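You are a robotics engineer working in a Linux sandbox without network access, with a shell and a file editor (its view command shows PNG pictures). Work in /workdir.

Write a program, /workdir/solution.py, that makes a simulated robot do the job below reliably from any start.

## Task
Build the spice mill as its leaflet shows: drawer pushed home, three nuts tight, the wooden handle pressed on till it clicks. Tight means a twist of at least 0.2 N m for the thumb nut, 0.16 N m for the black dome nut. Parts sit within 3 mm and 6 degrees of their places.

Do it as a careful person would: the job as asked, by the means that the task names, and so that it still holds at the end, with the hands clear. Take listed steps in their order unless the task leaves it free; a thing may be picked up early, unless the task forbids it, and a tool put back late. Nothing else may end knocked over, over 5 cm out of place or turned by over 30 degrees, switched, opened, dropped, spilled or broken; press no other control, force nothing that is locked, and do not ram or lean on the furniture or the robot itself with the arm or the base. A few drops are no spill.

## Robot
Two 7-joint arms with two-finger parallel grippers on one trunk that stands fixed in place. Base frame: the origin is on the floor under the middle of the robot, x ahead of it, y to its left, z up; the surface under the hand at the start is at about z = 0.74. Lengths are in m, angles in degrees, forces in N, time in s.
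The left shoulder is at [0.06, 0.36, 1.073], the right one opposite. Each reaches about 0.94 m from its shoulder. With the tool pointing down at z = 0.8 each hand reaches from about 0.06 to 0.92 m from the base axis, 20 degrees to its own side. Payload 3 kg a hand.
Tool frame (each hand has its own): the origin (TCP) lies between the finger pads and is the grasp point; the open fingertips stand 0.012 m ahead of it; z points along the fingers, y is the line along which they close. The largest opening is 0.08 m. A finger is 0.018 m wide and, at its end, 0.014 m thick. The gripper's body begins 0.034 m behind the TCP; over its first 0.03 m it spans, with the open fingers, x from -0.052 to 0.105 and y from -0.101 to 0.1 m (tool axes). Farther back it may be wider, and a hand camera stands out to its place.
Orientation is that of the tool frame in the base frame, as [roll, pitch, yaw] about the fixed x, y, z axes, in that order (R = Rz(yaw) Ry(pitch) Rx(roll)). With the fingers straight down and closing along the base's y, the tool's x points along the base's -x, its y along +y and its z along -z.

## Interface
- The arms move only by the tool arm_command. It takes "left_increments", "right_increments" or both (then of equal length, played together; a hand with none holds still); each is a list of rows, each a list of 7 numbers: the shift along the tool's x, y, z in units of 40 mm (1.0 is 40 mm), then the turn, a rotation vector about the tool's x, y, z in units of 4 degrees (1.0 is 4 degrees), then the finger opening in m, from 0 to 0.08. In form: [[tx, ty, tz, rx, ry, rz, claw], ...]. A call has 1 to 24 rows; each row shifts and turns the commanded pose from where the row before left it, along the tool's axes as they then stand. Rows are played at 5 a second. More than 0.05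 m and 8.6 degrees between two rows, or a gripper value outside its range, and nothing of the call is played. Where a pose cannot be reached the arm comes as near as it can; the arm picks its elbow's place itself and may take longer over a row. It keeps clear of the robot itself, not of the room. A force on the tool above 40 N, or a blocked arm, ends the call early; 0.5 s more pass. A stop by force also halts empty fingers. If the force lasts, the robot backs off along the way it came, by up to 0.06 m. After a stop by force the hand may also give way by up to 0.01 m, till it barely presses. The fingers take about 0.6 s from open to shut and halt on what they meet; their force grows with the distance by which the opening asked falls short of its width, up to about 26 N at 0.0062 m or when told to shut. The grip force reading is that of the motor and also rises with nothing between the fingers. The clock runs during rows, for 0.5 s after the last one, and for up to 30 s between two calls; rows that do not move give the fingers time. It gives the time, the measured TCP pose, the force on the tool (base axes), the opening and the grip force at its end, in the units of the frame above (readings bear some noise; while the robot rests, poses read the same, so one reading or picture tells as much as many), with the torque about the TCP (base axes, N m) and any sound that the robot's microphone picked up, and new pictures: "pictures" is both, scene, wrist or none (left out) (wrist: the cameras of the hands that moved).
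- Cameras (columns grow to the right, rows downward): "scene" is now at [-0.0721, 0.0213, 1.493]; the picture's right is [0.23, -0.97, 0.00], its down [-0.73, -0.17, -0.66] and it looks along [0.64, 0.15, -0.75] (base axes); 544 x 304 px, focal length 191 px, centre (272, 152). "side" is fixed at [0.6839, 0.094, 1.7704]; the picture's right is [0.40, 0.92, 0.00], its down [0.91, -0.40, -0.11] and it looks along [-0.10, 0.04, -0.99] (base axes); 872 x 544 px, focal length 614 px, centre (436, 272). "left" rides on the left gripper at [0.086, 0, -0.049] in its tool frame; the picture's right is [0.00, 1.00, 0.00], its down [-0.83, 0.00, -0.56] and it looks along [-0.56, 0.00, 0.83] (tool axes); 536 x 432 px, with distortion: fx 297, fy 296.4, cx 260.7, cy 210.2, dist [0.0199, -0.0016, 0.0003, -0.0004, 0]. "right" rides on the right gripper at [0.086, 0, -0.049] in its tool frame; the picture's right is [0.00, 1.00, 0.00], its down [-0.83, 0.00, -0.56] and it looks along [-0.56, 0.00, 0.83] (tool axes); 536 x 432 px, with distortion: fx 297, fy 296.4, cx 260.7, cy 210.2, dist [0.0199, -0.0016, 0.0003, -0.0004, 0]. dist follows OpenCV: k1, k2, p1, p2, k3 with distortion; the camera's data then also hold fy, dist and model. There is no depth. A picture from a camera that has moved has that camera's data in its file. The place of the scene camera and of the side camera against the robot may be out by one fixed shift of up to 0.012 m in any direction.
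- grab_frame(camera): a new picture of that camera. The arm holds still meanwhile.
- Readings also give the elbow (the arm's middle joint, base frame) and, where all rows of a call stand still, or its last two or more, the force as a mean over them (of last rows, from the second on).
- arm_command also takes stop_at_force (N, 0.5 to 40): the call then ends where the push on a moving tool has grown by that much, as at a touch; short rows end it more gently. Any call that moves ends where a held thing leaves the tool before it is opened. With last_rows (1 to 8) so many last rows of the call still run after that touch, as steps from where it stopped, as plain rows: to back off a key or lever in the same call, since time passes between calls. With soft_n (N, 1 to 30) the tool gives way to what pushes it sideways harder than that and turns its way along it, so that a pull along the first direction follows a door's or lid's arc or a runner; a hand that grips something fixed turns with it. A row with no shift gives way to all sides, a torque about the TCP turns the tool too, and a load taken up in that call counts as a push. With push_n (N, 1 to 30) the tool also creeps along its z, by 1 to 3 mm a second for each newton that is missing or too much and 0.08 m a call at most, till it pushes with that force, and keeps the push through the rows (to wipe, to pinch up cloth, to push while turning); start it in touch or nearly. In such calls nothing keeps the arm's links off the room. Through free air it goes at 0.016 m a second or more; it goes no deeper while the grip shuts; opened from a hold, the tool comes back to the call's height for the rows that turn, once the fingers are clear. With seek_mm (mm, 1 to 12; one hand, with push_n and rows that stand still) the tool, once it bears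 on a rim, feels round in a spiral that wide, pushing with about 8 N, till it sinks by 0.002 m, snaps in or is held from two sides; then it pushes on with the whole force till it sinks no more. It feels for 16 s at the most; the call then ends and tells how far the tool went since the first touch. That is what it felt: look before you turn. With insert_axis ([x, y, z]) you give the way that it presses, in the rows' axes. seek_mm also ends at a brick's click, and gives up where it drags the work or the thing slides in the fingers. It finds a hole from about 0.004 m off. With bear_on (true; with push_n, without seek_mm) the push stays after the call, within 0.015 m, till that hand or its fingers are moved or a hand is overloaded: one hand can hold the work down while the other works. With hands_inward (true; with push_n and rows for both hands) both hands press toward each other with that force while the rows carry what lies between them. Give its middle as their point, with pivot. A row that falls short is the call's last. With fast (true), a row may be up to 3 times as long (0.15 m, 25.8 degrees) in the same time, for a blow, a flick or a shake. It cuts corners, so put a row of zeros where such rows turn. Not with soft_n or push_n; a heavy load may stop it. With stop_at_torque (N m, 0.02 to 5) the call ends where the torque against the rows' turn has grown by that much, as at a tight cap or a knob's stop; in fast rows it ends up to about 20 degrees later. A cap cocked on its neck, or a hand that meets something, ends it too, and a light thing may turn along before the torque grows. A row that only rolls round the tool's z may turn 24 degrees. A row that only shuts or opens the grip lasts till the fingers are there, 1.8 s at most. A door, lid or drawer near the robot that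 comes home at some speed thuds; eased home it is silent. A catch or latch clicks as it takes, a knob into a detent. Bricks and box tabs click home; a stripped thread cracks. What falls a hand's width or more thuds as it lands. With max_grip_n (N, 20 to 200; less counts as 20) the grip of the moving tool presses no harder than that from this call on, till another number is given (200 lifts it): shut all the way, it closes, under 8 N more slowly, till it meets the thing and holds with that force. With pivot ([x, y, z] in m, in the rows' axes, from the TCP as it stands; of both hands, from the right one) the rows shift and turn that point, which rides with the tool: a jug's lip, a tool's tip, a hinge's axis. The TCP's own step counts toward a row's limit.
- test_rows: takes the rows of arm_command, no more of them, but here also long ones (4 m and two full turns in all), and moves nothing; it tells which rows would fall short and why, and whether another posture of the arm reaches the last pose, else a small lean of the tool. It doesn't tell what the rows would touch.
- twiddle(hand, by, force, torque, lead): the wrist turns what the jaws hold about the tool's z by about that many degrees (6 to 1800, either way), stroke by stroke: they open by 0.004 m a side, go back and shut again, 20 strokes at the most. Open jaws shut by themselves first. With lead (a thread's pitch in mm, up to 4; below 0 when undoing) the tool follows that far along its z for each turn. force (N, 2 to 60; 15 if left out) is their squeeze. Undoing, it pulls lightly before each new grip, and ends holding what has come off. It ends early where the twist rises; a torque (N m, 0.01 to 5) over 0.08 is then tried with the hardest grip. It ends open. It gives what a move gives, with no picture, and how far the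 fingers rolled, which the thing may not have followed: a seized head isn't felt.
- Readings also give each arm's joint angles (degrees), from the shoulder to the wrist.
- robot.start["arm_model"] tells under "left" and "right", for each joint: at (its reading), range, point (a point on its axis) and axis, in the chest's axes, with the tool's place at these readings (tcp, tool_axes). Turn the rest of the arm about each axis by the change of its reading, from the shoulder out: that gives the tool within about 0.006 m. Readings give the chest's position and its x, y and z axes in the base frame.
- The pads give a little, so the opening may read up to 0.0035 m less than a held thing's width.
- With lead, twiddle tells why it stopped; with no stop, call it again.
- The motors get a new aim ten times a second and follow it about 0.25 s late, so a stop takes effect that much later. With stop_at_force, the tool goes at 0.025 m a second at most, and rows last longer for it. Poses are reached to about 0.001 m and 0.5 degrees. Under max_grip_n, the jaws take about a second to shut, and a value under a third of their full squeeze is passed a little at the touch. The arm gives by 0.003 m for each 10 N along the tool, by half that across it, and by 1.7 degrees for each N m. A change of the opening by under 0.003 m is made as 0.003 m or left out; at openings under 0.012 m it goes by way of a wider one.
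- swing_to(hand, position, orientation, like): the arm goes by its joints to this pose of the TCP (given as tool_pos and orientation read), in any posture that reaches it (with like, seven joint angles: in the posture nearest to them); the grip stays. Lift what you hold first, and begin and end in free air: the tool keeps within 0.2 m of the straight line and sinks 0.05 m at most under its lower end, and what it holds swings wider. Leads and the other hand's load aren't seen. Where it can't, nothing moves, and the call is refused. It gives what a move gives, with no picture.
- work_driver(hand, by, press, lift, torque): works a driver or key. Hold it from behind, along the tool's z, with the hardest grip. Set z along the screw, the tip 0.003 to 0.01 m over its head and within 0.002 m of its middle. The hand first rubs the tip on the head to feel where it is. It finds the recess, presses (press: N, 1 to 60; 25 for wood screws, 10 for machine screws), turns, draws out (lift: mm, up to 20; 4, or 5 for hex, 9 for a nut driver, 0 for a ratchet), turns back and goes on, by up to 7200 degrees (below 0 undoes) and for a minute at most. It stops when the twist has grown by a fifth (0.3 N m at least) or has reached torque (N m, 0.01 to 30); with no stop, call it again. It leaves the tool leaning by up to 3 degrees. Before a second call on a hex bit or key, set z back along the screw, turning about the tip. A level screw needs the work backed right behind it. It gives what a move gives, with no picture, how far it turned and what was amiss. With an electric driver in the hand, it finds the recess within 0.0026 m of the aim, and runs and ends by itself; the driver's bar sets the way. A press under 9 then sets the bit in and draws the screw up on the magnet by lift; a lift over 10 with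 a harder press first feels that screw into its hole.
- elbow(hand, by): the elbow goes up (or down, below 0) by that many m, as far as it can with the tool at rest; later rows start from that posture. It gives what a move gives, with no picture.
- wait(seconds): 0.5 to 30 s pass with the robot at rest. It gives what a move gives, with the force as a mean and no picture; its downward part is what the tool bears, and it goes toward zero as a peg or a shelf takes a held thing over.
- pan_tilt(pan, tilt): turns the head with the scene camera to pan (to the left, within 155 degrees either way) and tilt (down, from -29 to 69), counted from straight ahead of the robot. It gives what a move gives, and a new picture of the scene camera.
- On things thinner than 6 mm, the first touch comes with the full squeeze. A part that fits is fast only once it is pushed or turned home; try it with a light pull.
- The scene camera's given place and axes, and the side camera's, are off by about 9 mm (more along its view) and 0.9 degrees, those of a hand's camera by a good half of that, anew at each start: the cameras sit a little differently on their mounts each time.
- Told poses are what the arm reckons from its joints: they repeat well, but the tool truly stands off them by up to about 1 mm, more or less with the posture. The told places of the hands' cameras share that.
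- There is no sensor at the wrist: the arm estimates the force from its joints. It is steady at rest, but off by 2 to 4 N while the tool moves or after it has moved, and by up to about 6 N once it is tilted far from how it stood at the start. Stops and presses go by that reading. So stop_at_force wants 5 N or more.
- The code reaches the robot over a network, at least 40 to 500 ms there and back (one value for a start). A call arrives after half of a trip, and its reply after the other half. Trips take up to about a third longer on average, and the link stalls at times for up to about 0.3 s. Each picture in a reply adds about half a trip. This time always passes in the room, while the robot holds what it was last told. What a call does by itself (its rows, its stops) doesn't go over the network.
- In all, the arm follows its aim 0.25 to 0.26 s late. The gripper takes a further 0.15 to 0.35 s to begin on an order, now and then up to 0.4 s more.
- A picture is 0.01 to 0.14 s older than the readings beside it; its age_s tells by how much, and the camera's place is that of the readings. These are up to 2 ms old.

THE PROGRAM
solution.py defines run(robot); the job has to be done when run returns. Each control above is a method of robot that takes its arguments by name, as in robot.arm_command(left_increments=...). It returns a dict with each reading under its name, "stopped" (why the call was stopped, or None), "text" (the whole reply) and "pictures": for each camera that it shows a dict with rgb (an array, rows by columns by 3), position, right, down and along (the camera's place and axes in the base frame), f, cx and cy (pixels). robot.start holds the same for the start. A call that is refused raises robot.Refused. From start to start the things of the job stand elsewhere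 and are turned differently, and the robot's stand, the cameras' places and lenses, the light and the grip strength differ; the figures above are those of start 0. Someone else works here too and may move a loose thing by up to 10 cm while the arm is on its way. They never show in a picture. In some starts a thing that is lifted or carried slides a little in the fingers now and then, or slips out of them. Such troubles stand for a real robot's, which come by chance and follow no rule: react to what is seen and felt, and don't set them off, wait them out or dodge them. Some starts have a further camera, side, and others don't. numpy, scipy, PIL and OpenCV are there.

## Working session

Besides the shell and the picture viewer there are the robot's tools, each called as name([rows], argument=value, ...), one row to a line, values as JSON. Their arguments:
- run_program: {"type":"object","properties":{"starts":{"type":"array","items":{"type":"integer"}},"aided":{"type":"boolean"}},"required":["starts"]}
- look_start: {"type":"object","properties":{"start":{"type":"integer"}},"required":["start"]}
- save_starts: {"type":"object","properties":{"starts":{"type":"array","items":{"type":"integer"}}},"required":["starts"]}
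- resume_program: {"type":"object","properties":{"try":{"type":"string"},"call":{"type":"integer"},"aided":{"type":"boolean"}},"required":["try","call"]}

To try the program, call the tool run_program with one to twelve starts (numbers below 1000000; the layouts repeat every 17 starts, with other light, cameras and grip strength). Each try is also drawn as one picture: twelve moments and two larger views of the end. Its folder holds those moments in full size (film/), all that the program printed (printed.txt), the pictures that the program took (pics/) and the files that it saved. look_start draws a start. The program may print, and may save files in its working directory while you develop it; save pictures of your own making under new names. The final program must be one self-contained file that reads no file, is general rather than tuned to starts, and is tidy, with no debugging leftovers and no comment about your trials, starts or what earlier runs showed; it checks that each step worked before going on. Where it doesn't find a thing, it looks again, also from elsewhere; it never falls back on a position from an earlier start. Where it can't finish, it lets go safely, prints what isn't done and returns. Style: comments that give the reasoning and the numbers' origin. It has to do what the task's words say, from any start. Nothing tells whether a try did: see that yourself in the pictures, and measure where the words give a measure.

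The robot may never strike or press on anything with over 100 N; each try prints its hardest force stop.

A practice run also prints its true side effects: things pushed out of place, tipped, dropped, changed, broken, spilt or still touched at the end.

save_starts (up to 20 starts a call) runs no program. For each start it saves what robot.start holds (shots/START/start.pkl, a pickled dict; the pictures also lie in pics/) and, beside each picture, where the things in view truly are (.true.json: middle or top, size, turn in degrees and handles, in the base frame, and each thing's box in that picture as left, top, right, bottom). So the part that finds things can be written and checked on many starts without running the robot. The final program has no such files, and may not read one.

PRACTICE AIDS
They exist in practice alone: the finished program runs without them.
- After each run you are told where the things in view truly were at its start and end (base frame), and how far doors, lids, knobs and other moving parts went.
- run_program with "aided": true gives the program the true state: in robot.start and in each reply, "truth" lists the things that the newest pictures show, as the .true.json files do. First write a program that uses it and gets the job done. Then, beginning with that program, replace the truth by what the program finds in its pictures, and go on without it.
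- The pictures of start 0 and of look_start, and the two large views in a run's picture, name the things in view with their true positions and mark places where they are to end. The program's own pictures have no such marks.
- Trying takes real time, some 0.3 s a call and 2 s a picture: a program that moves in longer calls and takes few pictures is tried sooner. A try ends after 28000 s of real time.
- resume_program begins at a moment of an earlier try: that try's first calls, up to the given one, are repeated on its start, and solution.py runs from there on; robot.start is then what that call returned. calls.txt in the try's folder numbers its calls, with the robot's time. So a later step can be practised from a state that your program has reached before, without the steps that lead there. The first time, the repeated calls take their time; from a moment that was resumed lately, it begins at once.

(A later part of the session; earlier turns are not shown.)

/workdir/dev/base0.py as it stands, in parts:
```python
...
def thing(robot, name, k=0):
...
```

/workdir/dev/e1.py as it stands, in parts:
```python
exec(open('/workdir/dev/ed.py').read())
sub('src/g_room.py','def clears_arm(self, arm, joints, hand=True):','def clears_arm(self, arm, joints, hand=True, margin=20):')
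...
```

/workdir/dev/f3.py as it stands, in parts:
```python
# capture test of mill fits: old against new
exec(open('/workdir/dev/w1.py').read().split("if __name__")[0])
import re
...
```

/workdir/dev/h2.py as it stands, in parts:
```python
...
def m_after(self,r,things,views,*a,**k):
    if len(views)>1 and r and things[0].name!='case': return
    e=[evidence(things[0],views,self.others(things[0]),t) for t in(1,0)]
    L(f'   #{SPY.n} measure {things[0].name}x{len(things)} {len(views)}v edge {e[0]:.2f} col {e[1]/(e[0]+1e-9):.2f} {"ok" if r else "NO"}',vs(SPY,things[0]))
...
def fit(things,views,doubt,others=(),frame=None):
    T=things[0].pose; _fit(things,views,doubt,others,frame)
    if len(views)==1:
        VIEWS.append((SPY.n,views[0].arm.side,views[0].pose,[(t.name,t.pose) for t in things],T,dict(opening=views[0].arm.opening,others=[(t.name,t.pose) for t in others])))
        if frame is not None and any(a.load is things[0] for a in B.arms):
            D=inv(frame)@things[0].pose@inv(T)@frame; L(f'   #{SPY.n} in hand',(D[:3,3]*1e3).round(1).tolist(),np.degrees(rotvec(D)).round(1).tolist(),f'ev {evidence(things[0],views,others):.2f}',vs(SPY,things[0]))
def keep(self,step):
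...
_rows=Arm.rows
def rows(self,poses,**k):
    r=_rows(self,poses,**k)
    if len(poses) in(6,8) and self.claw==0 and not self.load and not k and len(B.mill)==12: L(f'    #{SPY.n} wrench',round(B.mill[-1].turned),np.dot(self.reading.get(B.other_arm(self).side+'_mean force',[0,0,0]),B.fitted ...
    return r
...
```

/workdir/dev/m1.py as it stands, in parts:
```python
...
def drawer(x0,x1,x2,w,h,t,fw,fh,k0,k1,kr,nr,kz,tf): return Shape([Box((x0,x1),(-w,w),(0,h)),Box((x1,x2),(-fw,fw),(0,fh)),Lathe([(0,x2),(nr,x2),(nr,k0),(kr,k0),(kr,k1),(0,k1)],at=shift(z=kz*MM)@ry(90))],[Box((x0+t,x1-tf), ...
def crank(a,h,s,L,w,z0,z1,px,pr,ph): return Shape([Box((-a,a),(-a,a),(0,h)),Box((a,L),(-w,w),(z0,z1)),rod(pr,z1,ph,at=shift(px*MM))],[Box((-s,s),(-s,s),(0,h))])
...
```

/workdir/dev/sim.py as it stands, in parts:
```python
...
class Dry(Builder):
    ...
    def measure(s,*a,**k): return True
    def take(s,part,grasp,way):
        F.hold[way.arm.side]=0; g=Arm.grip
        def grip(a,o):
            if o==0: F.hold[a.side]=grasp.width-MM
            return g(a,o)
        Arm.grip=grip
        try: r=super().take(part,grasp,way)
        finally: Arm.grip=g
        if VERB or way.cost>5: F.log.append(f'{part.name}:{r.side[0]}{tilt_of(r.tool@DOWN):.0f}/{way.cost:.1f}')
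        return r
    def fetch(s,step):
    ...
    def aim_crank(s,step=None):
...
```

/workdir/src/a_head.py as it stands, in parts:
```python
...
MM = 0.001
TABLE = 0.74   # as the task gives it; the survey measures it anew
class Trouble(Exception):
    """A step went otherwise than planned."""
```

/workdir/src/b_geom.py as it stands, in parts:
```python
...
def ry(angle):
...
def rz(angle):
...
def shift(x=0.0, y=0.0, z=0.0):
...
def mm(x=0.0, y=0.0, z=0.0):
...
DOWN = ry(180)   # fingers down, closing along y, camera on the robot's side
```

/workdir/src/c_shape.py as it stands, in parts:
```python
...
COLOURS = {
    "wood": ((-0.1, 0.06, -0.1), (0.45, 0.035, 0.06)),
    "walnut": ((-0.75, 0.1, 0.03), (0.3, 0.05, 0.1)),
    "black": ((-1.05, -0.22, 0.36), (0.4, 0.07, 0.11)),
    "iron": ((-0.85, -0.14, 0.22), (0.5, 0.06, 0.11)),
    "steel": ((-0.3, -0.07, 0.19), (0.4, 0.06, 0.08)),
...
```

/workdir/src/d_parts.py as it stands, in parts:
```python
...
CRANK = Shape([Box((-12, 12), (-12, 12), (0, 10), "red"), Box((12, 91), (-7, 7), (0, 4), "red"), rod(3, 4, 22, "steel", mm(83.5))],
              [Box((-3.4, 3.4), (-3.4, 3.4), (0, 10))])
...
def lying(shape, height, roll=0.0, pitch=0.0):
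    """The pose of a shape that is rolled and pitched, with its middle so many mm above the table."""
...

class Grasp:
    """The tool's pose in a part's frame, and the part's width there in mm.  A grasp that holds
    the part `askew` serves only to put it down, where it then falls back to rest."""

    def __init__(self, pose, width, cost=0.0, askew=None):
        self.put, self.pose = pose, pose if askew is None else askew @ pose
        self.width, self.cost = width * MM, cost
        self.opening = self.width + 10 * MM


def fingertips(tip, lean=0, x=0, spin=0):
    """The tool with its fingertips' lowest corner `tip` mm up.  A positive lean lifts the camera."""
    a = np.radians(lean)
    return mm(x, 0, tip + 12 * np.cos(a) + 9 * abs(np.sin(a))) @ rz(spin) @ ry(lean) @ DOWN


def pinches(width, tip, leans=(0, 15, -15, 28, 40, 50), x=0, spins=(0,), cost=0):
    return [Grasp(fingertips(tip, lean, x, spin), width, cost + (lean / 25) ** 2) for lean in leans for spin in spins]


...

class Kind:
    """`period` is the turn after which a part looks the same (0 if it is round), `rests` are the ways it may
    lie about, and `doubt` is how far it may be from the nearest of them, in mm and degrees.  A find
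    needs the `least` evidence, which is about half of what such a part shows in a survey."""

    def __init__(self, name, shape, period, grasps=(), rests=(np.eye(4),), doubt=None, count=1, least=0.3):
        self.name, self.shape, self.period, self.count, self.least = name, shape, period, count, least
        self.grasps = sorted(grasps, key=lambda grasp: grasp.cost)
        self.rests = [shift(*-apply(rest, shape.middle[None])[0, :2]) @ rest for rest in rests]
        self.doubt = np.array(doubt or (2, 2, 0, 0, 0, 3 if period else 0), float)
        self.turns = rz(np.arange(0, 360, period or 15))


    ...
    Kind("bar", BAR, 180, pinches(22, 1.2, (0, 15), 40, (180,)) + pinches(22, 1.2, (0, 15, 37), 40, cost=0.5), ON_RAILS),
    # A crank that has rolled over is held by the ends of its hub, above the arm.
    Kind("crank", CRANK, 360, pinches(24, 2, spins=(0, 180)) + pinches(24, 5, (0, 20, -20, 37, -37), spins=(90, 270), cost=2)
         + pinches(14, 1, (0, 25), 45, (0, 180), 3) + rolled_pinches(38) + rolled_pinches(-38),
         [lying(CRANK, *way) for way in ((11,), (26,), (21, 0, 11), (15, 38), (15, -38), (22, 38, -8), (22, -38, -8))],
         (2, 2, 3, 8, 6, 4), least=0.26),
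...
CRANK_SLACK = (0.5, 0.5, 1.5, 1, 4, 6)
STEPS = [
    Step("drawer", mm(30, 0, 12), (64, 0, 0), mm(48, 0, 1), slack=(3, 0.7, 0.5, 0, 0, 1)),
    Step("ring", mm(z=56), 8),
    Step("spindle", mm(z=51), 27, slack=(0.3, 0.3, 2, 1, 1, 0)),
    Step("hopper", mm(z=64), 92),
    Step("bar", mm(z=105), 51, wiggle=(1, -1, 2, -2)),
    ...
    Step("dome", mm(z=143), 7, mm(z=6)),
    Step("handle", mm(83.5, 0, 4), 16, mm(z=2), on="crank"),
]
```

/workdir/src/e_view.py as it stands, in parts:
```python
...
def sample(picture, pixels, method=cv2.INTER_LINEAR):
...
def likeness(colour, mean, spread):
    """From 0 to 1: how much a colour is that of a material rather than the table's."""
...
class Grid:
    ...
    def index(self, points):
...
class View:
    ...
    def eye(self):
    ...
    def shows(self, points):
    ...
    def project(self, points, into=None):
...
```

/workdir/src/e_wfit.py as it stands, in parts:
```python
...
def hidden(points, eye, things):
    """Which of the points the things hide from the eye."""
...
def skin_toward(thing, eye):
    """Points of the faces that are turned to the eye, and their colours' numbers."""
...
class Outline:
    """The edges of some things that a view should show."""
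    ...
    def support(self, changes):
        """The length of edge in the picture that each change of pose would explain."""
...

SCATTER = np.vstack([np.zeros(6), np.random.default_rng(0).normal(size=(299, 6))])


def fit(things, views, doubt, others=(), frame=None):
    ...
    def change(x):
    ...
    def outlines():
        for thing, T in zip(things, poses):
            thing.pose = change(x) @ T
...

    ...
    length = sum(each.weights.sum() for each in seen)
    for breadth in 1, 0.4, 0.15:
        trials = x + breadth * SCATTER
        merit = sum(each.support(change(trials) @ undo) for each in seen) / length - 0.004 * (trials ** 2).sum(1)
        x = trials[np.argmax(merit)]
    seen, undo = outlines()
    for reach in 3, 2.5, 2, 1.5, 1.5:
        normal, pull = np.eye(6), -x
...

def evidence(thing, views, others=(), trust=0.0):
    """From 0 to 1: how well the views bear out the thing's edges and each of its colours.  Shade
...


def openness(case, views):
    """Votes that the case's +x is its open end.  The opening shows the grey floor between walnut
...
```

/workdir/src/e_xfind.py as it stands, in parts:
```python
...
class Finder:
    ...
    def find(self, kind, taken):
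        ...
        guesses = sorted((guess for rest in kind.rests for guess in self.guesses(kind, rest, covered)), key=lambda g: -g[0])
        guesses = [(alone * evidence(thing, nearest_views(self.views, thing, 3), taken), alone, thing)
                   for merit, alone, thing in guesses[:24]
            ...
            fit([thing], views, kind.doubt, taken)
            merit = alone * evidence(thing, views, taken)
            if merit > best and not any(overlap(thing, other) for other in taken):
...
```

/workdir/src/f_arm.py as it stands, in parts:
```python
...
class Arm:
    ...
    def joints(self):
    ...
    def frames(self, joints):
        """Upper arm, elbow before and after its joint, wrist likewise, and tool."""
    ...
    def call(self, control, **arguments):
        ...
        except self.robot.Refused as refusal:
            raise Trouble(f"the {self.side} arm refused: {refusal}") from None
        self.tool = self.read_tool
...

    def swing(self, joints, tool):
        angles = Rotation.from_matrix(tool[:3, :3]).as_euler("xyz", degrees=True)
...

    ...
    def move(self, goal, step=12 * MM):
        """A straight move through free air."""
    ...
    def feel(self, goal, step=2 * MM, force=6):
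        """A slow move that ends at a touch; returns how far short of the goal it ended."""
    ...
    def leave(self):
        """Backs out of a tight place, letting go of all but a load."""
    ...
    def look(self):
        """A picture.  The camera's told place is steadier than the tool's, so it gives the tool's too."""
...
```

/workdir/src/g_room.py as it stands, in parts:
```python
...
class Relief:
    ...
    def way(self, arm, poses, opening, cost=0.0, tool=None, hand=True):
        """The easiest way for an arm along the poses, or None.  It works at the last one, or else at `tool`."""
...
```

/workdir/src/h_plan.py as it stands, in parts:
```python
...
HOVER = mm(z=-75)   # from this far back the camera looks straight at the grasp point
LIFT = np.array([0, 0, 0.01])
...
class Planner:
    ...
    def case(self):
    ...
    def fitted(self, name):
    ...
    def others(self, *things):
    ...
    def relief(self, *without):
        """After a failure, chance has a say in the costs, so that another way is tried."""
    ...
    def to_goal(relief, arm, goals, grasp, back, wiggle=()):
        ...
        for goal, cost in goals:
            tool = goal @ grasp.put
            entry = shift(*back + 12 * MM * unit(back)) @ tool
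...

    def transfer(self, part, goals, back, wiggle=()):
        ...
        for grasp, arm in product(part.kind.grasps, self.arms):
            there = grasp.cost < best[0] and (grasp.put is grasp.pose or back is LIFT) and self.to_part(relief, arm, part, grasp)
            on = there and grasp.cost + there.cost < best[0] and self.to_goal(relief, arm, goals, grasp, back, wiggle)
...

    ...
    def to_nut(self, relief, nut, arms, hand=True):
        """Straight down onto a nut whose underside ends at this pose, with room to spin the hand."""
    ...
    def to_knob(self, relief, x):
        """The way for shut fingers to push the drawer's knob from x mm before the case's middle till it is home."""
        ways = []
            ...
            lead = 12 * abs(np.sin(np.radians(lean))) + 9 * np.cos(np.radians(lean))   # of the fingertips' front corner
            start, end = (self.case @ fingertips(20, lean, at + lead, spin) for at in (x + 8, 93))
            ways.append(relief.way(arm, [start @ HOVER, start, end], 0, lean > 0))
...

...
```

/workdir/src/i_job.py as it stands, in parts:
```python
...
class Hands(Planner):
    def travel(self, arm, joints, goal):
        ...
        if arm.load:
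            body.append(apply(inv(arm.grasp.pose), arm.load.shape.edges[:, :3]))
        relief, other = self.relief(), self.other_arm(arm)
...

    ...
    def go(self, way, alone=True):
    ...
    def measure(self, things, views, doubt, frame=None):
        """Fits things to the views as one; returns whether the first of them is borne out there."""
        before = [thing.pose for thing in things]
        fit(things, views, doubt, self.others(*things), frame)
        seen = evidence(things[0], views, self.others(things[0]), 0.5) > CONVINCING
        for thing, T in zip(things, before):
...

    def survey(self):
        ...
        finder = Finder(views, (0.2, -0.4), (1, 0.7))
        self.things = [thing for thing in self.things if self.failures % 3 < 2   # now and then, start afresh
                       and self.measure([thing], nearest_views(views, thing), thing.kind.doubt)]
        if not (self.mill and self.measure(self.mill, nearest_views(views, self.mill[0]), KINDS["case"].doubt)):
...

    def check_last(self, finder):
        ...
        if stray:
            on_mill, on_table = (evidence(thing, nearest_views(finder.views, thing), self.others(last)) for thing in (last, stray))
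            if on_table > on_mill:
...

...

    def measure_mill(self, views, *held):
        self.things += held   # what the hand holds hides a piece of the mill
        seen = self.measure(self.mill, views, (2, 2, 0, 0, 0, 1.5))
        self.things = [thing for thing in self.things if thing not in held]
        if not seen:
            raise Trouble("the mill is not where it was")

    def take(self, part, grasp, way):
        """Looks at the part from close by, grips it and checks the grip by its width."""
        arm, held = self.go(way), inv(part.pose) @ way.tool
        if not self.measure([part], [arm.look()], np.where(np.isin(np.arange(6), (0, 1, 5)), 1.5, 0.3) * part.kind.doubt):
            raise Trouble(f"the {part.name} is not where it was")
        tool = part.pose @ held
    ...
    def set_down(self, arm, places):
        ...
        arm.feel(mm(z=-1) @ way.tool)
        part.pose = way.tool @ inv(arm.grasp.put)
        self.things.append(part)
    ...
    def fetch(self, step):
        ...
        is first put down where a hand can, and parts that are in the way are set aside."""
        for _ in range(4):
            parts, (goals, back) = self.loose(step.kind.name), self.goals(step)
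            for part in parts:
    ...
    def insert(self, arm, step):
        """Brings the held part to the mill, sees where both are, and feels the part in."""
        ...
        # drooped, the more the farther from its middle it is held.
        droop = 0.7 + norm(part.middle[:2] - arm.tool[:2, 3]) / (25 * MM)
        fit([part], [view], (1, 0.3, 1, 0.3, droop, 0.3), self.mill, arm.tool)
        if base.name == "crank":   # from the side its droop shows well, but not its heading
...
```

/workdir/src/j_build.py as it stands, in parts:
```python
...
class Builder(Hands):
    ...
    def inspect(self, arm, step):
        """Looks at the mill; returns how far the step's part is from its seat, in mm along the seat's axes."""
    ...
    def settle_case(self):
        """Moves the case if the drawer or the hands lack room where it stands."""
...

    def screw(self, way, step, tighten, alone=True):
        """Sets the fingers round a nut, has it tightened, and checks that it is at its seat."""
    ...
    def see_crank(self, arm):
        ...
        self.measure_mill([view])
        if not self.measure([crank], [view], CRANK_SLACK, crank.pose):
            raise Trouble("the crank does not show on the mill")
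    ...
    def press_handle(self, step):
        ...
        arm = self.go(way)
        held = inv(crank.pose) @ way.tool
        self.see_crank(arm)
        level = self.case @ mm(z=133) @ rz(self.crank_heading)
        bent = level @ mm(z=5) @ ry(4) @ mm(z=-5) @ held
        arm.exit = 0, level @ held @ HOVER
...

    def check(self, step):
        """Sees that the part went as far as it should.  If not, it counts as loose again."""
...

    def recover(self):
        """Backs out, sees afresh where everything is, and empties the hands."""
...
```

```bash
cd /workdir/dev && cat > ed.py <<'E'
import os
os.chdir('/workdir')
def _p(f): return f if os.path.exists(f) else f'src/{f}.py'
def sub(f,a,b,n=1):
    f=_p(f); s=open(f).read(); assert s.count(a)>=1,(f,a); open(f,'w').write(s.replace(a,b,n))
def cut(f,a,b,new):
    f=_p(f); s=open(f).read(); i=s.index(a); j=s.index(b,i) if b else len(s); open(f,'w').write(s[:i]+new+s[j:])
E
python - <<'E'
exec(open('/workdir/dev/ed.py').read())
sub('e_wfit','''SCATTER = np.vstack([np.zeros(6), np.random.default_rng(0).normal(size=(299, 6))])
''','''SCATTER = np.random.default_rng(0).normal(size=(7500, 6))
''')
sub('e_wfit','''    for breadth in 1, 0.4, 0.15:
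        trials = x + breadth * SCATTER
        merit = sum(each.support(change(trials) @ undo) for each in seen) / length - 0.004 * (trials ** 2).sum(1)
        x = trials[np.argmax(merit)]
    seen, undo = outlines()
''','''    # A single view is a close one, where a millimetre is many pixels: it needs the most trials.
    best, count = x[None], len(SCATTER) // len(views) ** 2
    for breadth in 1.6 if len(views) == 1 else 1, 0.4, 0.15:
        trials = np.vstack([best, np.resize(best, (count, 6)) + breadth * SCATTER[:count]])
        merit = sum(each.support(change(trials) @ undo) for each in seen) / length - 0.004 * (trials ** 2).sum(1)
        best, count = trials[np.argsort(-merit)[:1 + count // 400]], max(300, count // 3)
    x = best[0]
    seen, undo = outlines()
''')
E
timeout 560 python f3.py 034_start17 034_start27 034_start32
```

```text
034_start17 81 right 2 60 [-3.7, -1.6, 0.0] [[-4.7, -1.1, 0.0, 0.7], [-4.7, -1.1, 0.0, 0.7], [-2.0, -0.5, -1.0, 0.0]]
034_start17 86 right 2 60 [-4.3, -1.7, 0.0] [[-2.8, -3.0, 0.0, -0.8], [-3.7, -2.3, 0.0, -0.1], [-1.0, -0.6, -1.4, -0.4]]
034_start17 91 right 2 60 [-2.3, -3.3, 0.0] [[-4.2, -1.1, 0.0, 0.6], [-4.2, -1.2, 0.0, 0.6], [-1.1, -0.2, -1.4, -0.1]]
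034_start27 78 right 2 54 [0.0, 1.7, 0.0] [[0.0, 1.6, 0.0, -0.2], [0.0, 1.6, 0.0, -0.2], [0.4, 3.1, -0.9, -0.2]]
034_start27 81 right 2 60 [-0.4, 2.3, 0.0] [[-0.4, 2.5, 0.0, 0.0], [-0.4, 2.5, -0.0, 0.0], [-0.2, 3.2, -0.3, 0.0]]
034_start32 114 right 1 54 [1.3, 3.0, 0.0] [[0.6, 3.1, 0.0, 0.4], [0.7, 3.1, 0.0, 0.4], [0.6, 2.9, 0.0, 0.4]]
034_start32 125 right 2 54 [1.0, 2.7, 0.0] [[1.0, 2.9, 0.0, 0.1], [1.0, 2.8, 0.0, 0.1], [0.9, 1.5, 0.3, 0.1]]
034_start32 133 right 2 60 [1.0, 3.5, 0.0] [[0.3, -1.5, 0.0, -0.2], [1.0, 3.4, 0.0, 0.1], [1.0, 3.0, 0.3, 0.1]]
034_start32 138 right 2 60 [1.1, 3.6, 0.0] [[1.2, 3.6, 0.0, -0.0], [1.2, 3.6, 0.0, 0.0], [1.2, 3.3, 0.2, -0.0]]
034_start32 143 right 2 60 [1.2, 3.1, 0.0] [[1.1, 3.1, 0.0, 0.1], [1.0, 3.1, 0.0, 0.1], [1.1, 3.2, -0.1, 0.1]]
034_start32 538 left 12 86 [2.5, 0.4, -0.0] [[2.5, 0.1, 0.0, -0.2], [2.6, -1.2, -0.0, -0.5], [0.9, 0.4, -0.8, 0.1]]
034_start32 547 right 13 35 [1.1, 2.4, -0.0] [[1.1, 2.5, 0.0, 0.5], [1.1, 2.5, 0.0, 0.5], [1.1, 2.4, 0.3, 0.5]]
113 >3mm [10  7  5] median [1.34 1.25 1.24] yaw [0.32 0.32 0.3 ] z -0.6 0.5 time [0.13 0.23 0.22]
```

```bash
cd /workdir/dev && python w1.py 034_start32 114 133 197 >/dev/null 2>&1
```

```text
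(no output)
```

View /workdir/pics/w1.png

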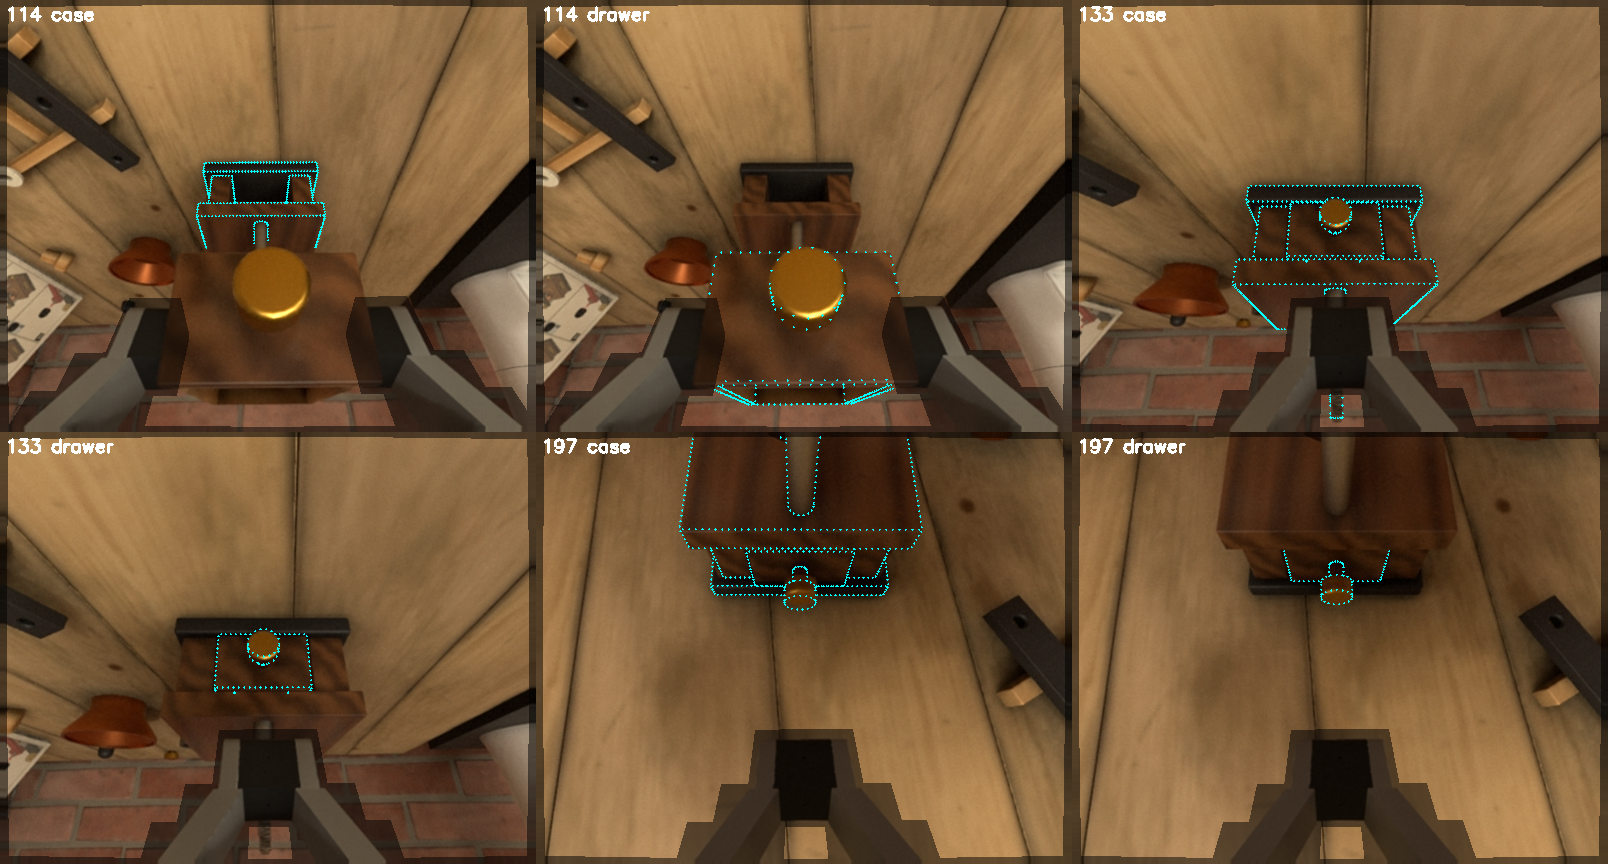

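```bash
cd /workdir/dev && python - <<'E'
exec(open('/workdir/dev/ed.py').read())
# pooled evidence
cut('e_wfit','def evidence(','def openness','''def evidence(things, views, others=(), trust=0.0):
    """From 0 to 1: how well the views bear out the things' edges and each of their colours.  Shade
    falsifies colours from close by, so for what is expected some of that is taken on trust."""
    edge, length, alike, count = 0, 0, np.zeros(len(COLOURS)), np.zeros(len(COLOURS))
    for view in views:
        outline = Outline(things, view, others)
        edge, length = edge + outline.support(np.eye(4)[None])[0], length + outline.weights.sum()
        points, colours = map(np.concatenate, zip(*(skin_toward(thing, view.eye) for thing in things)))
        seen = view.shows(points) & ~hidden(points, view.eye, [*things, *others])
        means, spreads = np.array(list(COLOURS.values()))[colours[seen]].swapaxes(0, 1)
        np.add.at(alike, colours[seen], likeness(sample(view.colour, view.project(points[seen])[None])[0], means, spreads))
        np.add.at(count, colours[seen], 1)
    weight = np.minimum(count, 20 * len(views))   # a small knob tells as much as a long wall
    return edge / (length + 30) * (trust + (1 - trust) * weight @ (alike / np.maximum(count, 1)) / (weight.sum() + 1))


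''')
sub('e_xfind','evidence(thing, nearest_views','evidence([thing], nearest_views')
sub('e_xfind','evidence(thing, views','evidence([thing], views')
sub('i_job','returns whether the first of them is borne out there','returns whether they are borne out there')
sub('i_job','evidence(things[0], views, self.others(things[0]), 0.5)','evidence(things, views, self.others(*things), 0.5)')
sub('i_job','(evidence(thing, nearest','(evidence([thing], nearest')
cut('i_job','    def measure_mill','    def take','''    def measure_mill(self, views, *held):
        """An arm misjudges its own height by up to 1 mm, so to each view the mill may stand a little high or low."""
        level = shift(z=TABLE - self.case[2, 3])
        for part in self.mill:
            part.pose = level @ part.pose
        self.things += held   # what the hand holds hides a piece of the mill
        seen = self.measure(self.mill, views, (2, 2, 0.8, 0, 0, 1.5))
        self.things = [thing for thing in self.things if thing not in held]
        if not seen:
            raise Trouble("the mill is not where it was")

''')
sub('i_job','''        self.things = [thing for thing in self.things if self.failures % 3 < 2   # now and then, start afresh
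''','''        # Now and then it starts afresh, but for what is stuck on the mill, where the finder does not look.
        self.things = [thing for thing in self.things if (self.failures % 3 < 2 or thing.middle[2] > TABLE + 0.06)
''')
sub('i_job','(1, 0.3, 1, 0.3, droop, 0.3)','(2, 0.3, 2, 0.3, droop, 0.3)')
sub('i_job','droop = 0.7 + norm','droop = 1.5 + norm')
# swings in halves
cut('f_arm','    def swing(','    def rows','''    def swing(self, joints, tool, halvings=2):
        """swing_to has its own idea of what is clear; where it finds no way, it is led along this one by halves."""
        angles = Rotation.from_matrix(tool[:3, :3]).as_euler("xyz", degrees=True)
        try:
            if self.call("swing_to", hand=self.side, position=tool[:3, 3].tolist(), orientation=angles.tolist(), like=joints.tolist()):
                raise Trouble(f"the {self.side} arm's swing ended early: {self.reading['stopped']}")
        except Refusal:
            if not halvings:
                raise
            middle = (self.joints + joints) / 2
            self.swing(middle, self.frames(middle)[-1], halvings - 1)
            self.swing(joints, tool, halvings - 1)

''')
sub('f_arm','raise Trouble(f"the {self.side} arm refused','raise Refusal(f"the {self.side} arm refused')
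sub('a_head','''planned."""
''','''planned."""


class Refusal(Trouble):
    """The robot would not make a move."""
''')
# drawer
cut('j_build','        for _ in range(4):\n            if self.inspect(arm, step)[0] < 1.3','    def screw','''        for pushes in range(4):
            # From in front a picture gives the drawer's depth to 3 mm only, so the push goes on till it
            # is stopped, or else so far beyond home that the case slides.
            if self.inspect(arm, step)[0] < 4 and pushes:
                drawer.pose = self.case @ step.seat
                return
            arm.exit = 0, self.case @ start @ HOVER
            arm.move(self.case @ start)
            arm.exit = 0, self.case @ end @ HOVER
            drawer.pose = self.case @ shift(max(0, arm.feel(self.case @ end, 3 * MM, 15) - 5 * MM)) @ step.seat
            arm.move(shift(*6 * MM * self.case[:3, 0]) @ arm.tool)
            arm.leave()
        raise Trouble("the drawer is not home")

''')
sub('h_plan','for at in (x + 8, 93))','for at in (x + 8, 91))')
sub('h_plan',"before the case's middle till it is home.","before the case's middle till 3.5 mm beyond home.")
# handle
sub('j_build','''        held = inv(crank.pose) @ way.tool
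        self.see_crank(arm)
''','''        held = inv(crank.pose) @ way.tool
        self.see_crank(arm)
        self.check(step, arm)
''')
cut('j_build','    def check(','    def recover','''    def check(self, step, arm=None):
        """Sees that the part went as far as it should.  If not, it counts as loose again."""
        arm = arm or self.near or self.go(self.to_nut(self.relief(), self.case @ mm(z=175), self.arms))
        part, off = self.fitted(step.kind.name), self.inspect(arm, step) - (inv(step.seat) @ step.leave)[:3, 3] / MM
        if off[2] > 2.5 + step.slack[2]:
            self.things.append(self.mill.pop())
            raise Trouble(f"the {part.name} stands {off[2]:.0f} mm too high")
        if part.name in ("crank", "dome"):
            self.see_crank(arm)
        elif part.name != "drawer":   # its seat places it more truly than a picture can
            part.pose = self.fitted(step.on).pose @ step.leave

    def build(self, step):
        self.near = None
        if len(self.mill) < STEPS.index(step) + 2:
            if step.kind.name == "drawer":
                self.settle_case()
            elif step.kind.name == "handle":
                self.aim_crank()
            self.near, self.finished = self.fetch(step), 0
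            self.arms[0].heard = self.arms[1].heard = False
            self.insert(self.near, step)
        works = {"drawer": [self.check, self.push_drawer], "nut": [self.check, self.tighten_nut],
                 "dome": [self.check, self.tighten_dome], "handle": [self.press_handle, self.aim_crank]}
        for work in works.get(step.kind.name, [self.check])[self.finished:]:
            work(step)
            self.finished += 1

''')
sub('j_build','''        if not self.measure([crank], [view], CRANK_SLACK, crank.pose):''','''        handle = [part for part in self.mill if part.name == "handle"]
        if not self.measure([crank, *handle], [view], CRANK_SLACK, crank.pose):''')
sub('d_parts','mm(z=2), on="crank"','mm(z=2), slack=(0.7, 0.7, 4, 0, 0, 0), on="crank"')
# crank grasps
cut('d_parts','class Grasp:','def fingertips','''class Grasp:
    """The tool's pose in a part's frame, and the part's width there in mm.
    A grasp that is not `firm` serves only to move the part about on the table."""

    def __init__(self, pose, width, cost=0.0, firm=True):
        self.pose, self.width, self.cost, self.firm = pose, width * MM, cost, firm
        self.opening = self.width + 10 * MM


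''')
cut('d_parts','def pinches(','class Kind','''def pinches(width, tip, leans=(0, 15, -15, 28, 40, 50), x=0, spins=(0,), cost=0, firm=True):
    return [Grasp(fingertips(tip, lean, x, spin), width, cost + (lean / 25) ** 2, firm) for lean in leans for spin in spins]


def pin_pinches():
    """The crank's pin between the fingertips, which may lean to either side of the crank by as much as it has rolled over."""
    return [Grasp(mm(83.5, 0, 5 + 9 * abs(np.sin(np.radians(lean)))) @ rz(spin) @ ry(lean) @ DOWN @ mm(z=-12), 6, 3 + abs(lean) / 50, False)
            for lean in (0, 19, -19, 38, 52) for spin in (90, 270)]


''')
cut('d_parts','    # A crank that has rolled over is held','         [lying(CRANK','''    # A crank that has rolled over is held by its pin, or by the ends of its hub above the arm, and laid flat.
    Kind("crank", CRANK, 360, pinches(24, 2, spins=(0, 180)) + pinches(14, 1, (0, 25), 45, (0, 180), 3) + pin_pinches()
         + pinches(24, 5, (0, 20, -20, 37, -37), spins=(90, 270), cost=3, firm=False),
''')
sub('h_plan','tool = goal @ grasp.put','tool = goal @ grasp.pose')
sub('h_plan','(grasp.put is grasp.pose or back is LIFT)','(grasp.firm or back is LIFT)')
sub('i_job','inv(arm.grasp.put)','inv(arm.grasp.pose)')
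sub('/workdir/dev/h2.py','evidence(things[0],views,self.others(things[0]),t)','evidence(things,views,self.others(*things),t)')
sub('/workdir/dev/h2.py','evidence(things[0],views,others)','evidence(things,views,others)')
E
grep -n "\.put\|evidence(" *.py ../src/* | grep -v old_ | cut -c1-120; cat sim.py mk2.sh simall.sh short.sh
```

```text
e1.py:5:sub('dev/sim.py','''T=T@twist(np.r_[np.array(r[:3])*.04,np.radians(r[3:6])*4]); s.put(h,T)''','''T=T@twist(np.r_
e1.py:6:            s.put(h,T,q if norm(r[:5])<.01 and abs(q[6]+45)<160 else None)''')
h2.py:40:    e=[evidence(things,views,self.others(*things),t) for t in(1,0)]
h2.py:59:            D=inv(frame)@things[0].pose@inv(T)@frame; L(f'   #{SPY.n} in hand',(D[:3,3]*1e3).round(1).tolist(),
m0.py:11:        u=int(round((x-xr[0])*S)); cv2.line(ov,(u,0),(u,9999),(0,255,255),1); cv2.putText(im,str(x),(u+1,im.sha
m0.py:12:        w=int(round((yr[1]-x)*S)); cv2.line(ov,(0,w),(9999,w),(0,255,255),1); cv2.putText(im,str(x),(1,w-1),0,.
plot.py:19:    cv2.putText(im,str(s),(360,20),0,.7,(0,0,0),2); ims.append(im)
sim.py:17:        s.swings+=1; s.put(hand,pose(position,Rotation.from_euler('xyz',orientation,degrees=True).as_matrix())
sim.py:23:            s.put(h,T,q if norm(r[:5])<.01 and abs(q[6]+45)<160 else None)
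sim.py:32:    def twiddle(s,hand,by,**k): s.put(hand,mm(z=-by/360)@s.T[hand]); s.R['fingers rolled']=by; s.R['stopped']=
v10.py:25:            fit([t],vs,(3,3,.3,0,0,2),oth); e=evidence(t,vs,oth)[0]; d=(t.pose-P)[:2,3]*1e3
v10.py:26:            t.pose=mm(7,5)@P; e2=evidence(t,vs,oth)[0]; t.pose=P
v15.py:8:    im=im[::-1,::-1].copy(); cv2.putText(im,str(s),(5,20),0,.7,(0,0,0),2); ims.append(im)
v21.py:10:        vs=nearest_views(V,x); print(s,name,len(vs),x.middle.round(2),[f'{norm(v.eye-x.middle):.2f}:{evidence(
v6.py:8:        fit([t],vs,(2,2,2,8,8,5),oth); e=evidence(t,vs,oth); best.append((e[0]*e[1],e,t.pose))
v8.py:8:        vs=nearest_views(V,x); print(s,name,x is t,x.middle*1e3,round(yaw_of(x.pose)),np.array(evidence(x,vs,oth
w1.py:28:            print(n,things[0].name,parts_of(things[0],v,others+things[1:])); im=whole(v,things,others); cv2.put
w2.py:16:                im=zoom(v,things,others,3,(65,90)); cv2.putText(im,f'{run} {n}',(5,20),0,.6,(255,255,255),2); i
w3.py:10:        cv2.putText(im,f'{run} {k}',(5,20),0,.6,(255,255,255),2); ims.append(im)
../src/e_wfit.py:120:def evidence(things, views, others=(), trust=0.0):
../src/e_xfind.py:125:        guesses = [(alone * evidence([thing], nearest_views(self.views, thing, 3), taken), alone, 
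../src/e_xfind.py:132:            merit = alone * evidence([thing], views, taken)
../src/i_job.py:61:        seen = evidence(things, views, self.others(*things), 0.5) > CONVINCING
../src/i_job.py:86:            on_mill, on_table = (evidence([thing], nearest_views(finder.views, thing), self.others(la
# kinematics-only dry run of the Builder:  python sim.py [-v] starts...
ONLY='abcdefghij'
exec(open('lib.py').read())
VERB='-v' in sys.argv
class Fake:
    Refused=KeyError
    def __init__(s,k):
        s.start=start(k%17); s.R=dict(s.start); s.R['stopped']=None; s.K={h:Arm(s,h) for h in('left','right')}; s.T={h:s.K[h].tool for h in s.K}; s.hold={h:0 for h in s.K}; s.log=[]; s.swings=0; s.high=0
    def put(s,h,T,q=None):
        K=s.K[h]; old=np.array(s.R[h+'_joint angles'])
        if q is None: q=K.follow(old,T)
        if not np.isfinite(q).all():
            if not s.log or s.log[-1]!='edge': s.log.append('edge')
            q=old
        s.T[h]=T; s.R=dict(s.R); s.R[h+'_joint angles']=list(q); s.R[h+'_tool_pos']=list(T[:3,3]); s.R[h+'_orientation']=list(Rotation.from_matrix(T[:3,:3]).as_euler('xyz',degrees=True)); s.R['stopped']=None; s.R['heard']=None
    def swing_to(s,hand,position,orientation,like):
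        s.swings+=1; s.put(hand,pose(position,Rotation.from_euler('xyz',orientation,degrees=True).as_matrix()),np.array(like)); return s.R
    def arm_command(s,**k):
        h='left' if 'left_increments' in k else 'right'; T=s.T[h]
        for r in k[h+'_increments']:
            assert norm(r[:3])*.04<=.05 and norm(r[3:6])*4<=8.6,r
            T=T@twist(np.r_[np.array(r[:3])*.04,np.radians(r[3:6])*4]); q=np.array(s.R[h+'_joint angles']); q[6]+=s.K[h].signs[6]*r[5]*4
            s.put(h,T,q if norm(r[:5])<.01 and abs(q[6]+45)<160 else None)
        c=r[6]; w=s.hold[h]
        s.R[h+'_gripper_width']=(min(c,-w) if w<0 else max(c,w))
        s.waited=getattr(s,'waited',0)+1
        if s.waited>15:
            for x in s.K: s.R[x+'_mean force']=[50,30*(-1)**s.waited,0]
        if 'push_n' in k: s.R['heard']='snap'
        if 'stop_at_torque' in k: s.R['stopped']='torque'
        return s.R
    def twiddle(s,hand,by,**k): s.put(hand,mm(z=-by/360)@s.T[hand]); s.R['fingers rolled']=by; s.R['stopped']='the twist rose'; return s.R
    def wait(s,seconds):
        for h in s.K: s.R[h+'_mean force']=[0,0,0]
        s.waited=0; return s.R
def why(P,p,goals,back,wig):
    R=P.relief(p); out=f'top{int(R.clears(skin_toward(p, p.middle + [0, 0, 9])[0], 0, -4))}'
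    n=np.zeros(6,int)
    for g in p.kind.grasps:
        for T in p.pose@p.kind.turns@g.pose:
            path=np.array([T,T@mm(z=-25),T@mm(z=-50),T@HOVER]); ti=R.clears(apply(path,finger_points(g.opening)).reshape(-1,3),2,.3); pa=R.clears(apply(path,PALM_POINTS).reshape(-1,3),4,2.5)
            n[0]+=1; n[1]+=ti; n[2]+=pa; n[3]+=ti and pa
            if ti and pa:
                n[4]+=any(len(a.postures(T)) and len(a.postures(T@HOVER)) for a in P.arms); n[5]+=any(bool(R.way(a,[T@HOVER,T],g.opening)) for a in P.arms)
    return f'{p.pose[:3,3].round(3)} {out} all/tips/palm/both/ik/way {n} seat {sum(bool(P.to_goal(R,a,goals,g,back,wig)) for g in p.kind.grasps for a in P.arms)}'
def fit(*a,**k): pass
Arm.look=lambda s: None
class Dry(Builder):
    def survey(s):
        if s.mill:
            if len([t for t in s.others() if t.name=='nut'])<2 and not any(c.middle[2]>TABLE+.014 for c in s.loose('crank')):
                s.things+=[Thing(KINDS['nut'],shift(*t['centre'][:2],TABLE)) for t in truth(S) if t['name']=='thumb nut' and all(norm(n.middle[:2]-t['centre'][:2])>.02 for n in NUTS)]
            return
        T,s.table,s.scenery=LAYOUT; s.mill,s.things=T[:1],T[1:]
    def measure(s,*a,**k): return True
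    def take(s,part,grasp,way):
        F.hold[way.arm.side]=0; g=Arm.grip
        def grip(a,o):
            if o==0: F.hold[a.side]=grasp.width-MM
            return g(a,o)
        Arm.grip=grip
        try: r=super().take(part,grasp,way)
        finally: Arm.grip=g
        if VERB or way.cost>5: F.log.append(f'{part.name}:{r.side[0]}{tilt_of(r.tool@DOWN):.0f}/{way.cost:.1f}')
        return r
    def fetch(s,step):
        try: return super().fetch(step)
        except Trouble:
            if s.loose(step.kind.name) and not s.failures: F.log.append(why(s,s.loose(step.kind.name)[0],*s.goals(step),step.wiggle))
            raise
    def let_go(s,arm): F.hold[arm.side]=0; Hands.let_go(arm)
    def set_down(s,arm,places): p=arm.load; super().set_down(arm,places); F.log.append(f'ASIDE {p.name} {p.pose[:2,3].round(2)}')
    def move_case(s,*a):
        F.hold={h:-.015 for h in F.hold}; T=s.case
        try: super().move_case(*a)
        finally: F.hold={h:0 for h in F.hold}
        if s.case is not T: F.log.append(f'case {T[:2,3].round(2)} {yaw_of(T):.0f} -> {s.case[:2,3].round(2)} {yaw_of(s.case):.0f}')
    def aim_crank(s,step=None):
        F.log.append(f'az{s.crank_heading:.0f}'); F.hold={h:.0245 for h in F.hold}
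        try: super().aim_crank(step)
        finally: F.hold={h:0 for h in F.hold}
_route=Relief.route
def route(s,arm,*a):
    r=_route(s,arm,*a)
    if len(r[1])>2: F.log.append(f'via{len(r[1])-2}')
    if arm.load: F.high=max(F.high,r[0][2,3],*(T[2,3] for q,T in r[1]))
    return r
Relief.route=route
def layout(s):
    T=found(s); f=f'/workdir/cache/flip{s}.pkl'
    if not os.path.exists(f): pickle.dump(openness(T[0],[v for a,vs in survey(s).values() for v in vs])<0,open(f,'wb'))
    if ld(f): T[0].pose=T[0].pose@rz(180)
    for t in T:
        if tilt_of(t.pose)<8 and t.middle[2]-t.shape.middle[2]<TABLE+.0025: t.pose=shift(*t.middle[:2],TABLE)@rz(yaw_of(t.pose))@shift(*-t.shape.middle[:2])
    return (T,*ld(f'/workdir/cache/top{s}.pkl'))
def dry(s,lay,tag=None):
    global F,S,LAYOUT,NUTS,B,print
    S=s; LAYOUT=lay; NUTS=[Thing(t.kind,t.pose) for t in lay[0] if t.name=='nut']; F=Fake(s); B=Dry(F); t0=time.time(); left=list(STEPS)
    import builtins; print=lambda t: F.log.append('!'+t.split('failed: ')[-1]) if not F.log or F.log[-1]!='!'+t.split('failed: ')[-1] else 0
    while left and B.persist(left[0]): left.pop(0)
    B.rest(); print=builtins.print
    print(tag or s,'OK' if not left else 'FAIL '+left[0].kind.name,f'{time.time()-t0:.0f}s h{F.high-TABLE:.2f}','; '.join(F.log),flush=True)
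    return not left
ATTEMPTS=2
def from_run(run):
    d=glob.glob(f'/workdir/runs/{run}*')[0]; st=ld(d+'/state0.pkl')
    return int(d.split('start')[1])%17,([Thing(KINDS[n],T) for n,T in st['mill']+st['things']],st['table'],st['scenery'])
if __name__=='__main__':
    for a in sys.argv[1:]:
        if a[0]=='r': dry(*from_run(a[1:]),a)
        elif a!='-v': dry(int(a),layout(int(a)))
#!/bin/sh
cd /workdir; for f in src/*.py; do cat $f; echo; echo; done > solution.py; for f in "$@"; do cat dev/$f >> solution.py; done
#!/bin/sh
cd /workdir/dev; export OMP_NUM_THREADS=1 OPENBLAS_NUM_THREADS=1; python sim.py 0 1 2 3 4 5 6 7 8 > /tmp/a.txt 2>&1 & python sim.py 9 10 11 12 13 14 15 16 > /tmp/b.txt 2>&1; wait; cat /tmp/a.txt /tmp/b.txt
#!/bin/sh
# the unusual lines of a run's log
for d in /workdir/runs/$1*; do echo "## $(basename $d)"; awk '
/^==/ {step=$4; next}
/PRINT|REFUSED|case move|set down|survey missing \[.[a-z]|NO |Traceback/ {print step": "substr($0,1,150); next}
/feel short/ {if ($4>3) printf "%s:f%s ", step, $4; next}
/twiddle/ {printf "tw%s ", $NF; next}
/arm_command|swing_to/ {if ($0 !~ /torque/) print step": "substr($0,1,170); next}
/   crank / {last=$0}
END {print last}' $d/log.txt; done
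```

```bash
cd /workdir/dev && export OMP_NUM_THREADS=1 OPENBLAS_NUM_THREADS=1; (python sim.py -v 0 2 r034_start17 > /tmp/a.txt 2>&1 & python sim.py -v 3 9 10 > /tmp/b.txt 2>&1; wait); cat /tmp/a.txt /tmp/b.txt
```

```text
0 OK 102s h0.29 case [0.58 0.08] -80 -> [0.6  0.12] -105; drawer:l12/2.2; ASIDE drawer [0.39 0.02]; drawer:r20/0.7; ring:l0/0.2; spindle:l0/0.1; hopper:l36/0.2; bar:l15/1.0; nut:l15/2.6; nut:l0/0.9; washer:r0/1.9; collar:l0/0.6; crank:r8/0.6; ASIDE crank [0.47 0.02]; crank:r0/0.3; dome:l0/0.2; az30; handle:r12/2.2; az-0
2 OK 20s h0.27 drawer:l20/3.1; ring:l0/0.3; spindle:l0/0.1; hopper:l36/0.4; bar:l15/0.1; nut:l15/0.3; nut:l0/0.2; washer:r0/2.3; collar:l0/0.3; edge; crank:r11/0.4; dome:l50/3.2; az15; handle:l26/0.3; az-0
r034_start17 OK 104s h0.29 case [0.58 0.08] -81 -> [0.6  0.12] -105; drawer:l12/2.2; ASIDE drawer [0.39 0.02]; drawer:r20/1.2; ring:l0/0.2; spindle:l0/0.1; hopper:l36/0.2; bar:l15/1.0; nut:l0/0.9; nut:l15/2.7; washer:r0/2.4; collar:l0/0.6; crank:r9/0.6; ASIDE crank [0.47 0.02]; crank:r0/0.3; dome:l0/0.2; az30; handle:r26/3.0; az-0
3 OK 47s h0.26 drawer:r0/0.3; ASIDE drawer [0.32 0.07]; drawer:r20/1.0; ring:l0/0.8; spindle:l0/0.1; hopper:l36/0.5; bar:l15/1.0; nut:l0/0.0; nut:l0/0.3; washer:l37/0.5; collar:l15/0.3; crank:r36/0.8; ASIDE crank [0.4  0.03]; crank:l25/0.5; dome:l0/0.0; az30; handle:l26/0.7; az0
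9 OK 106s h0.32 case [0.62 0.1 ] -115 -> [0.59 0.11] -90; drawer:r20/1.9; ring:r0/0.3; spindle:l0/0.3; hopper:l36/0.5; bar:l15/1.0; nut:l0/0.0; nut:l15/0.1; washer:r0/0.4; collar:l0/0.7; crank:r22/0.4; ASIDE crank [0.39 0.04]; crank:l0/0.4; dome:l0/0.2; az30; handle:l26/2.6; az0
10 OK 109s h0.29 case [0.58 0.18] -96 -> [0.57 0.18] -105; drawer:r20/2.9; ring:l0/0.2; spindle:l0/0.0; hopper:l36/0.2; bar:l15/0.3; nut:l0/0.2; nut:l0/0.0; washer:l0/1.7; collar:l0/0.0; crank:r7/0.7; ASIDE crank [0.44 0.06]; crank:r0/0.4; dome:l15/0.8; az30; handle:l40/0.1; az-0
```

```bash
cd /workdir/dev && python - <<'E'
exec(open('/workdir/dev/ed.py').read())
sub('h_plan','for at in (x + 8, 91))','for at in (x + 8, 94.5))')
sub('h_plan',"till 3.5 mm beyond home.","till it is home.")
sub('j_build','arm.feel(self.case @ end, 3 * MM, 15) - 5 * MM)','arm.feel(self.case @ mm(-3.5) @ end, 3 * MM, 15) - 5 * MM)')
E
export OMP_NUM_THREADS=1 OPENBLAS_NUM_THREADS=1; (python sim.py 0 9 > /tmp/a.txt 2>&1 & python sim.py  10 3 > /tmp/b.txt 2>&1; wait); cat /tmp/a.txt /tmp/b.txt; ./mk2.sh h2.py
```

```text
0 OK 111s h0.29 case [0.58 0.08] -80 -> [0.6  0.12] -135; ASIDE crank [0.44 0.11]; az60; az-0
9 OK 113s h0.32 case [0.62 0.1 ] -115 -> [0.59 0.11] -90; ASIDE crank [0.39 0.04]; az30; az0
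10 OK 117s h0.29 case [0.58 0.18] -96 -> [0.57 0.18] -105; ASIDE crank [0.44 0.06]; az30; az-0
3 OK 43s h0.26 ASIDE drawer [0.32 0.07]; ASIDE crank [0.4  0.03]; az30; az0
```

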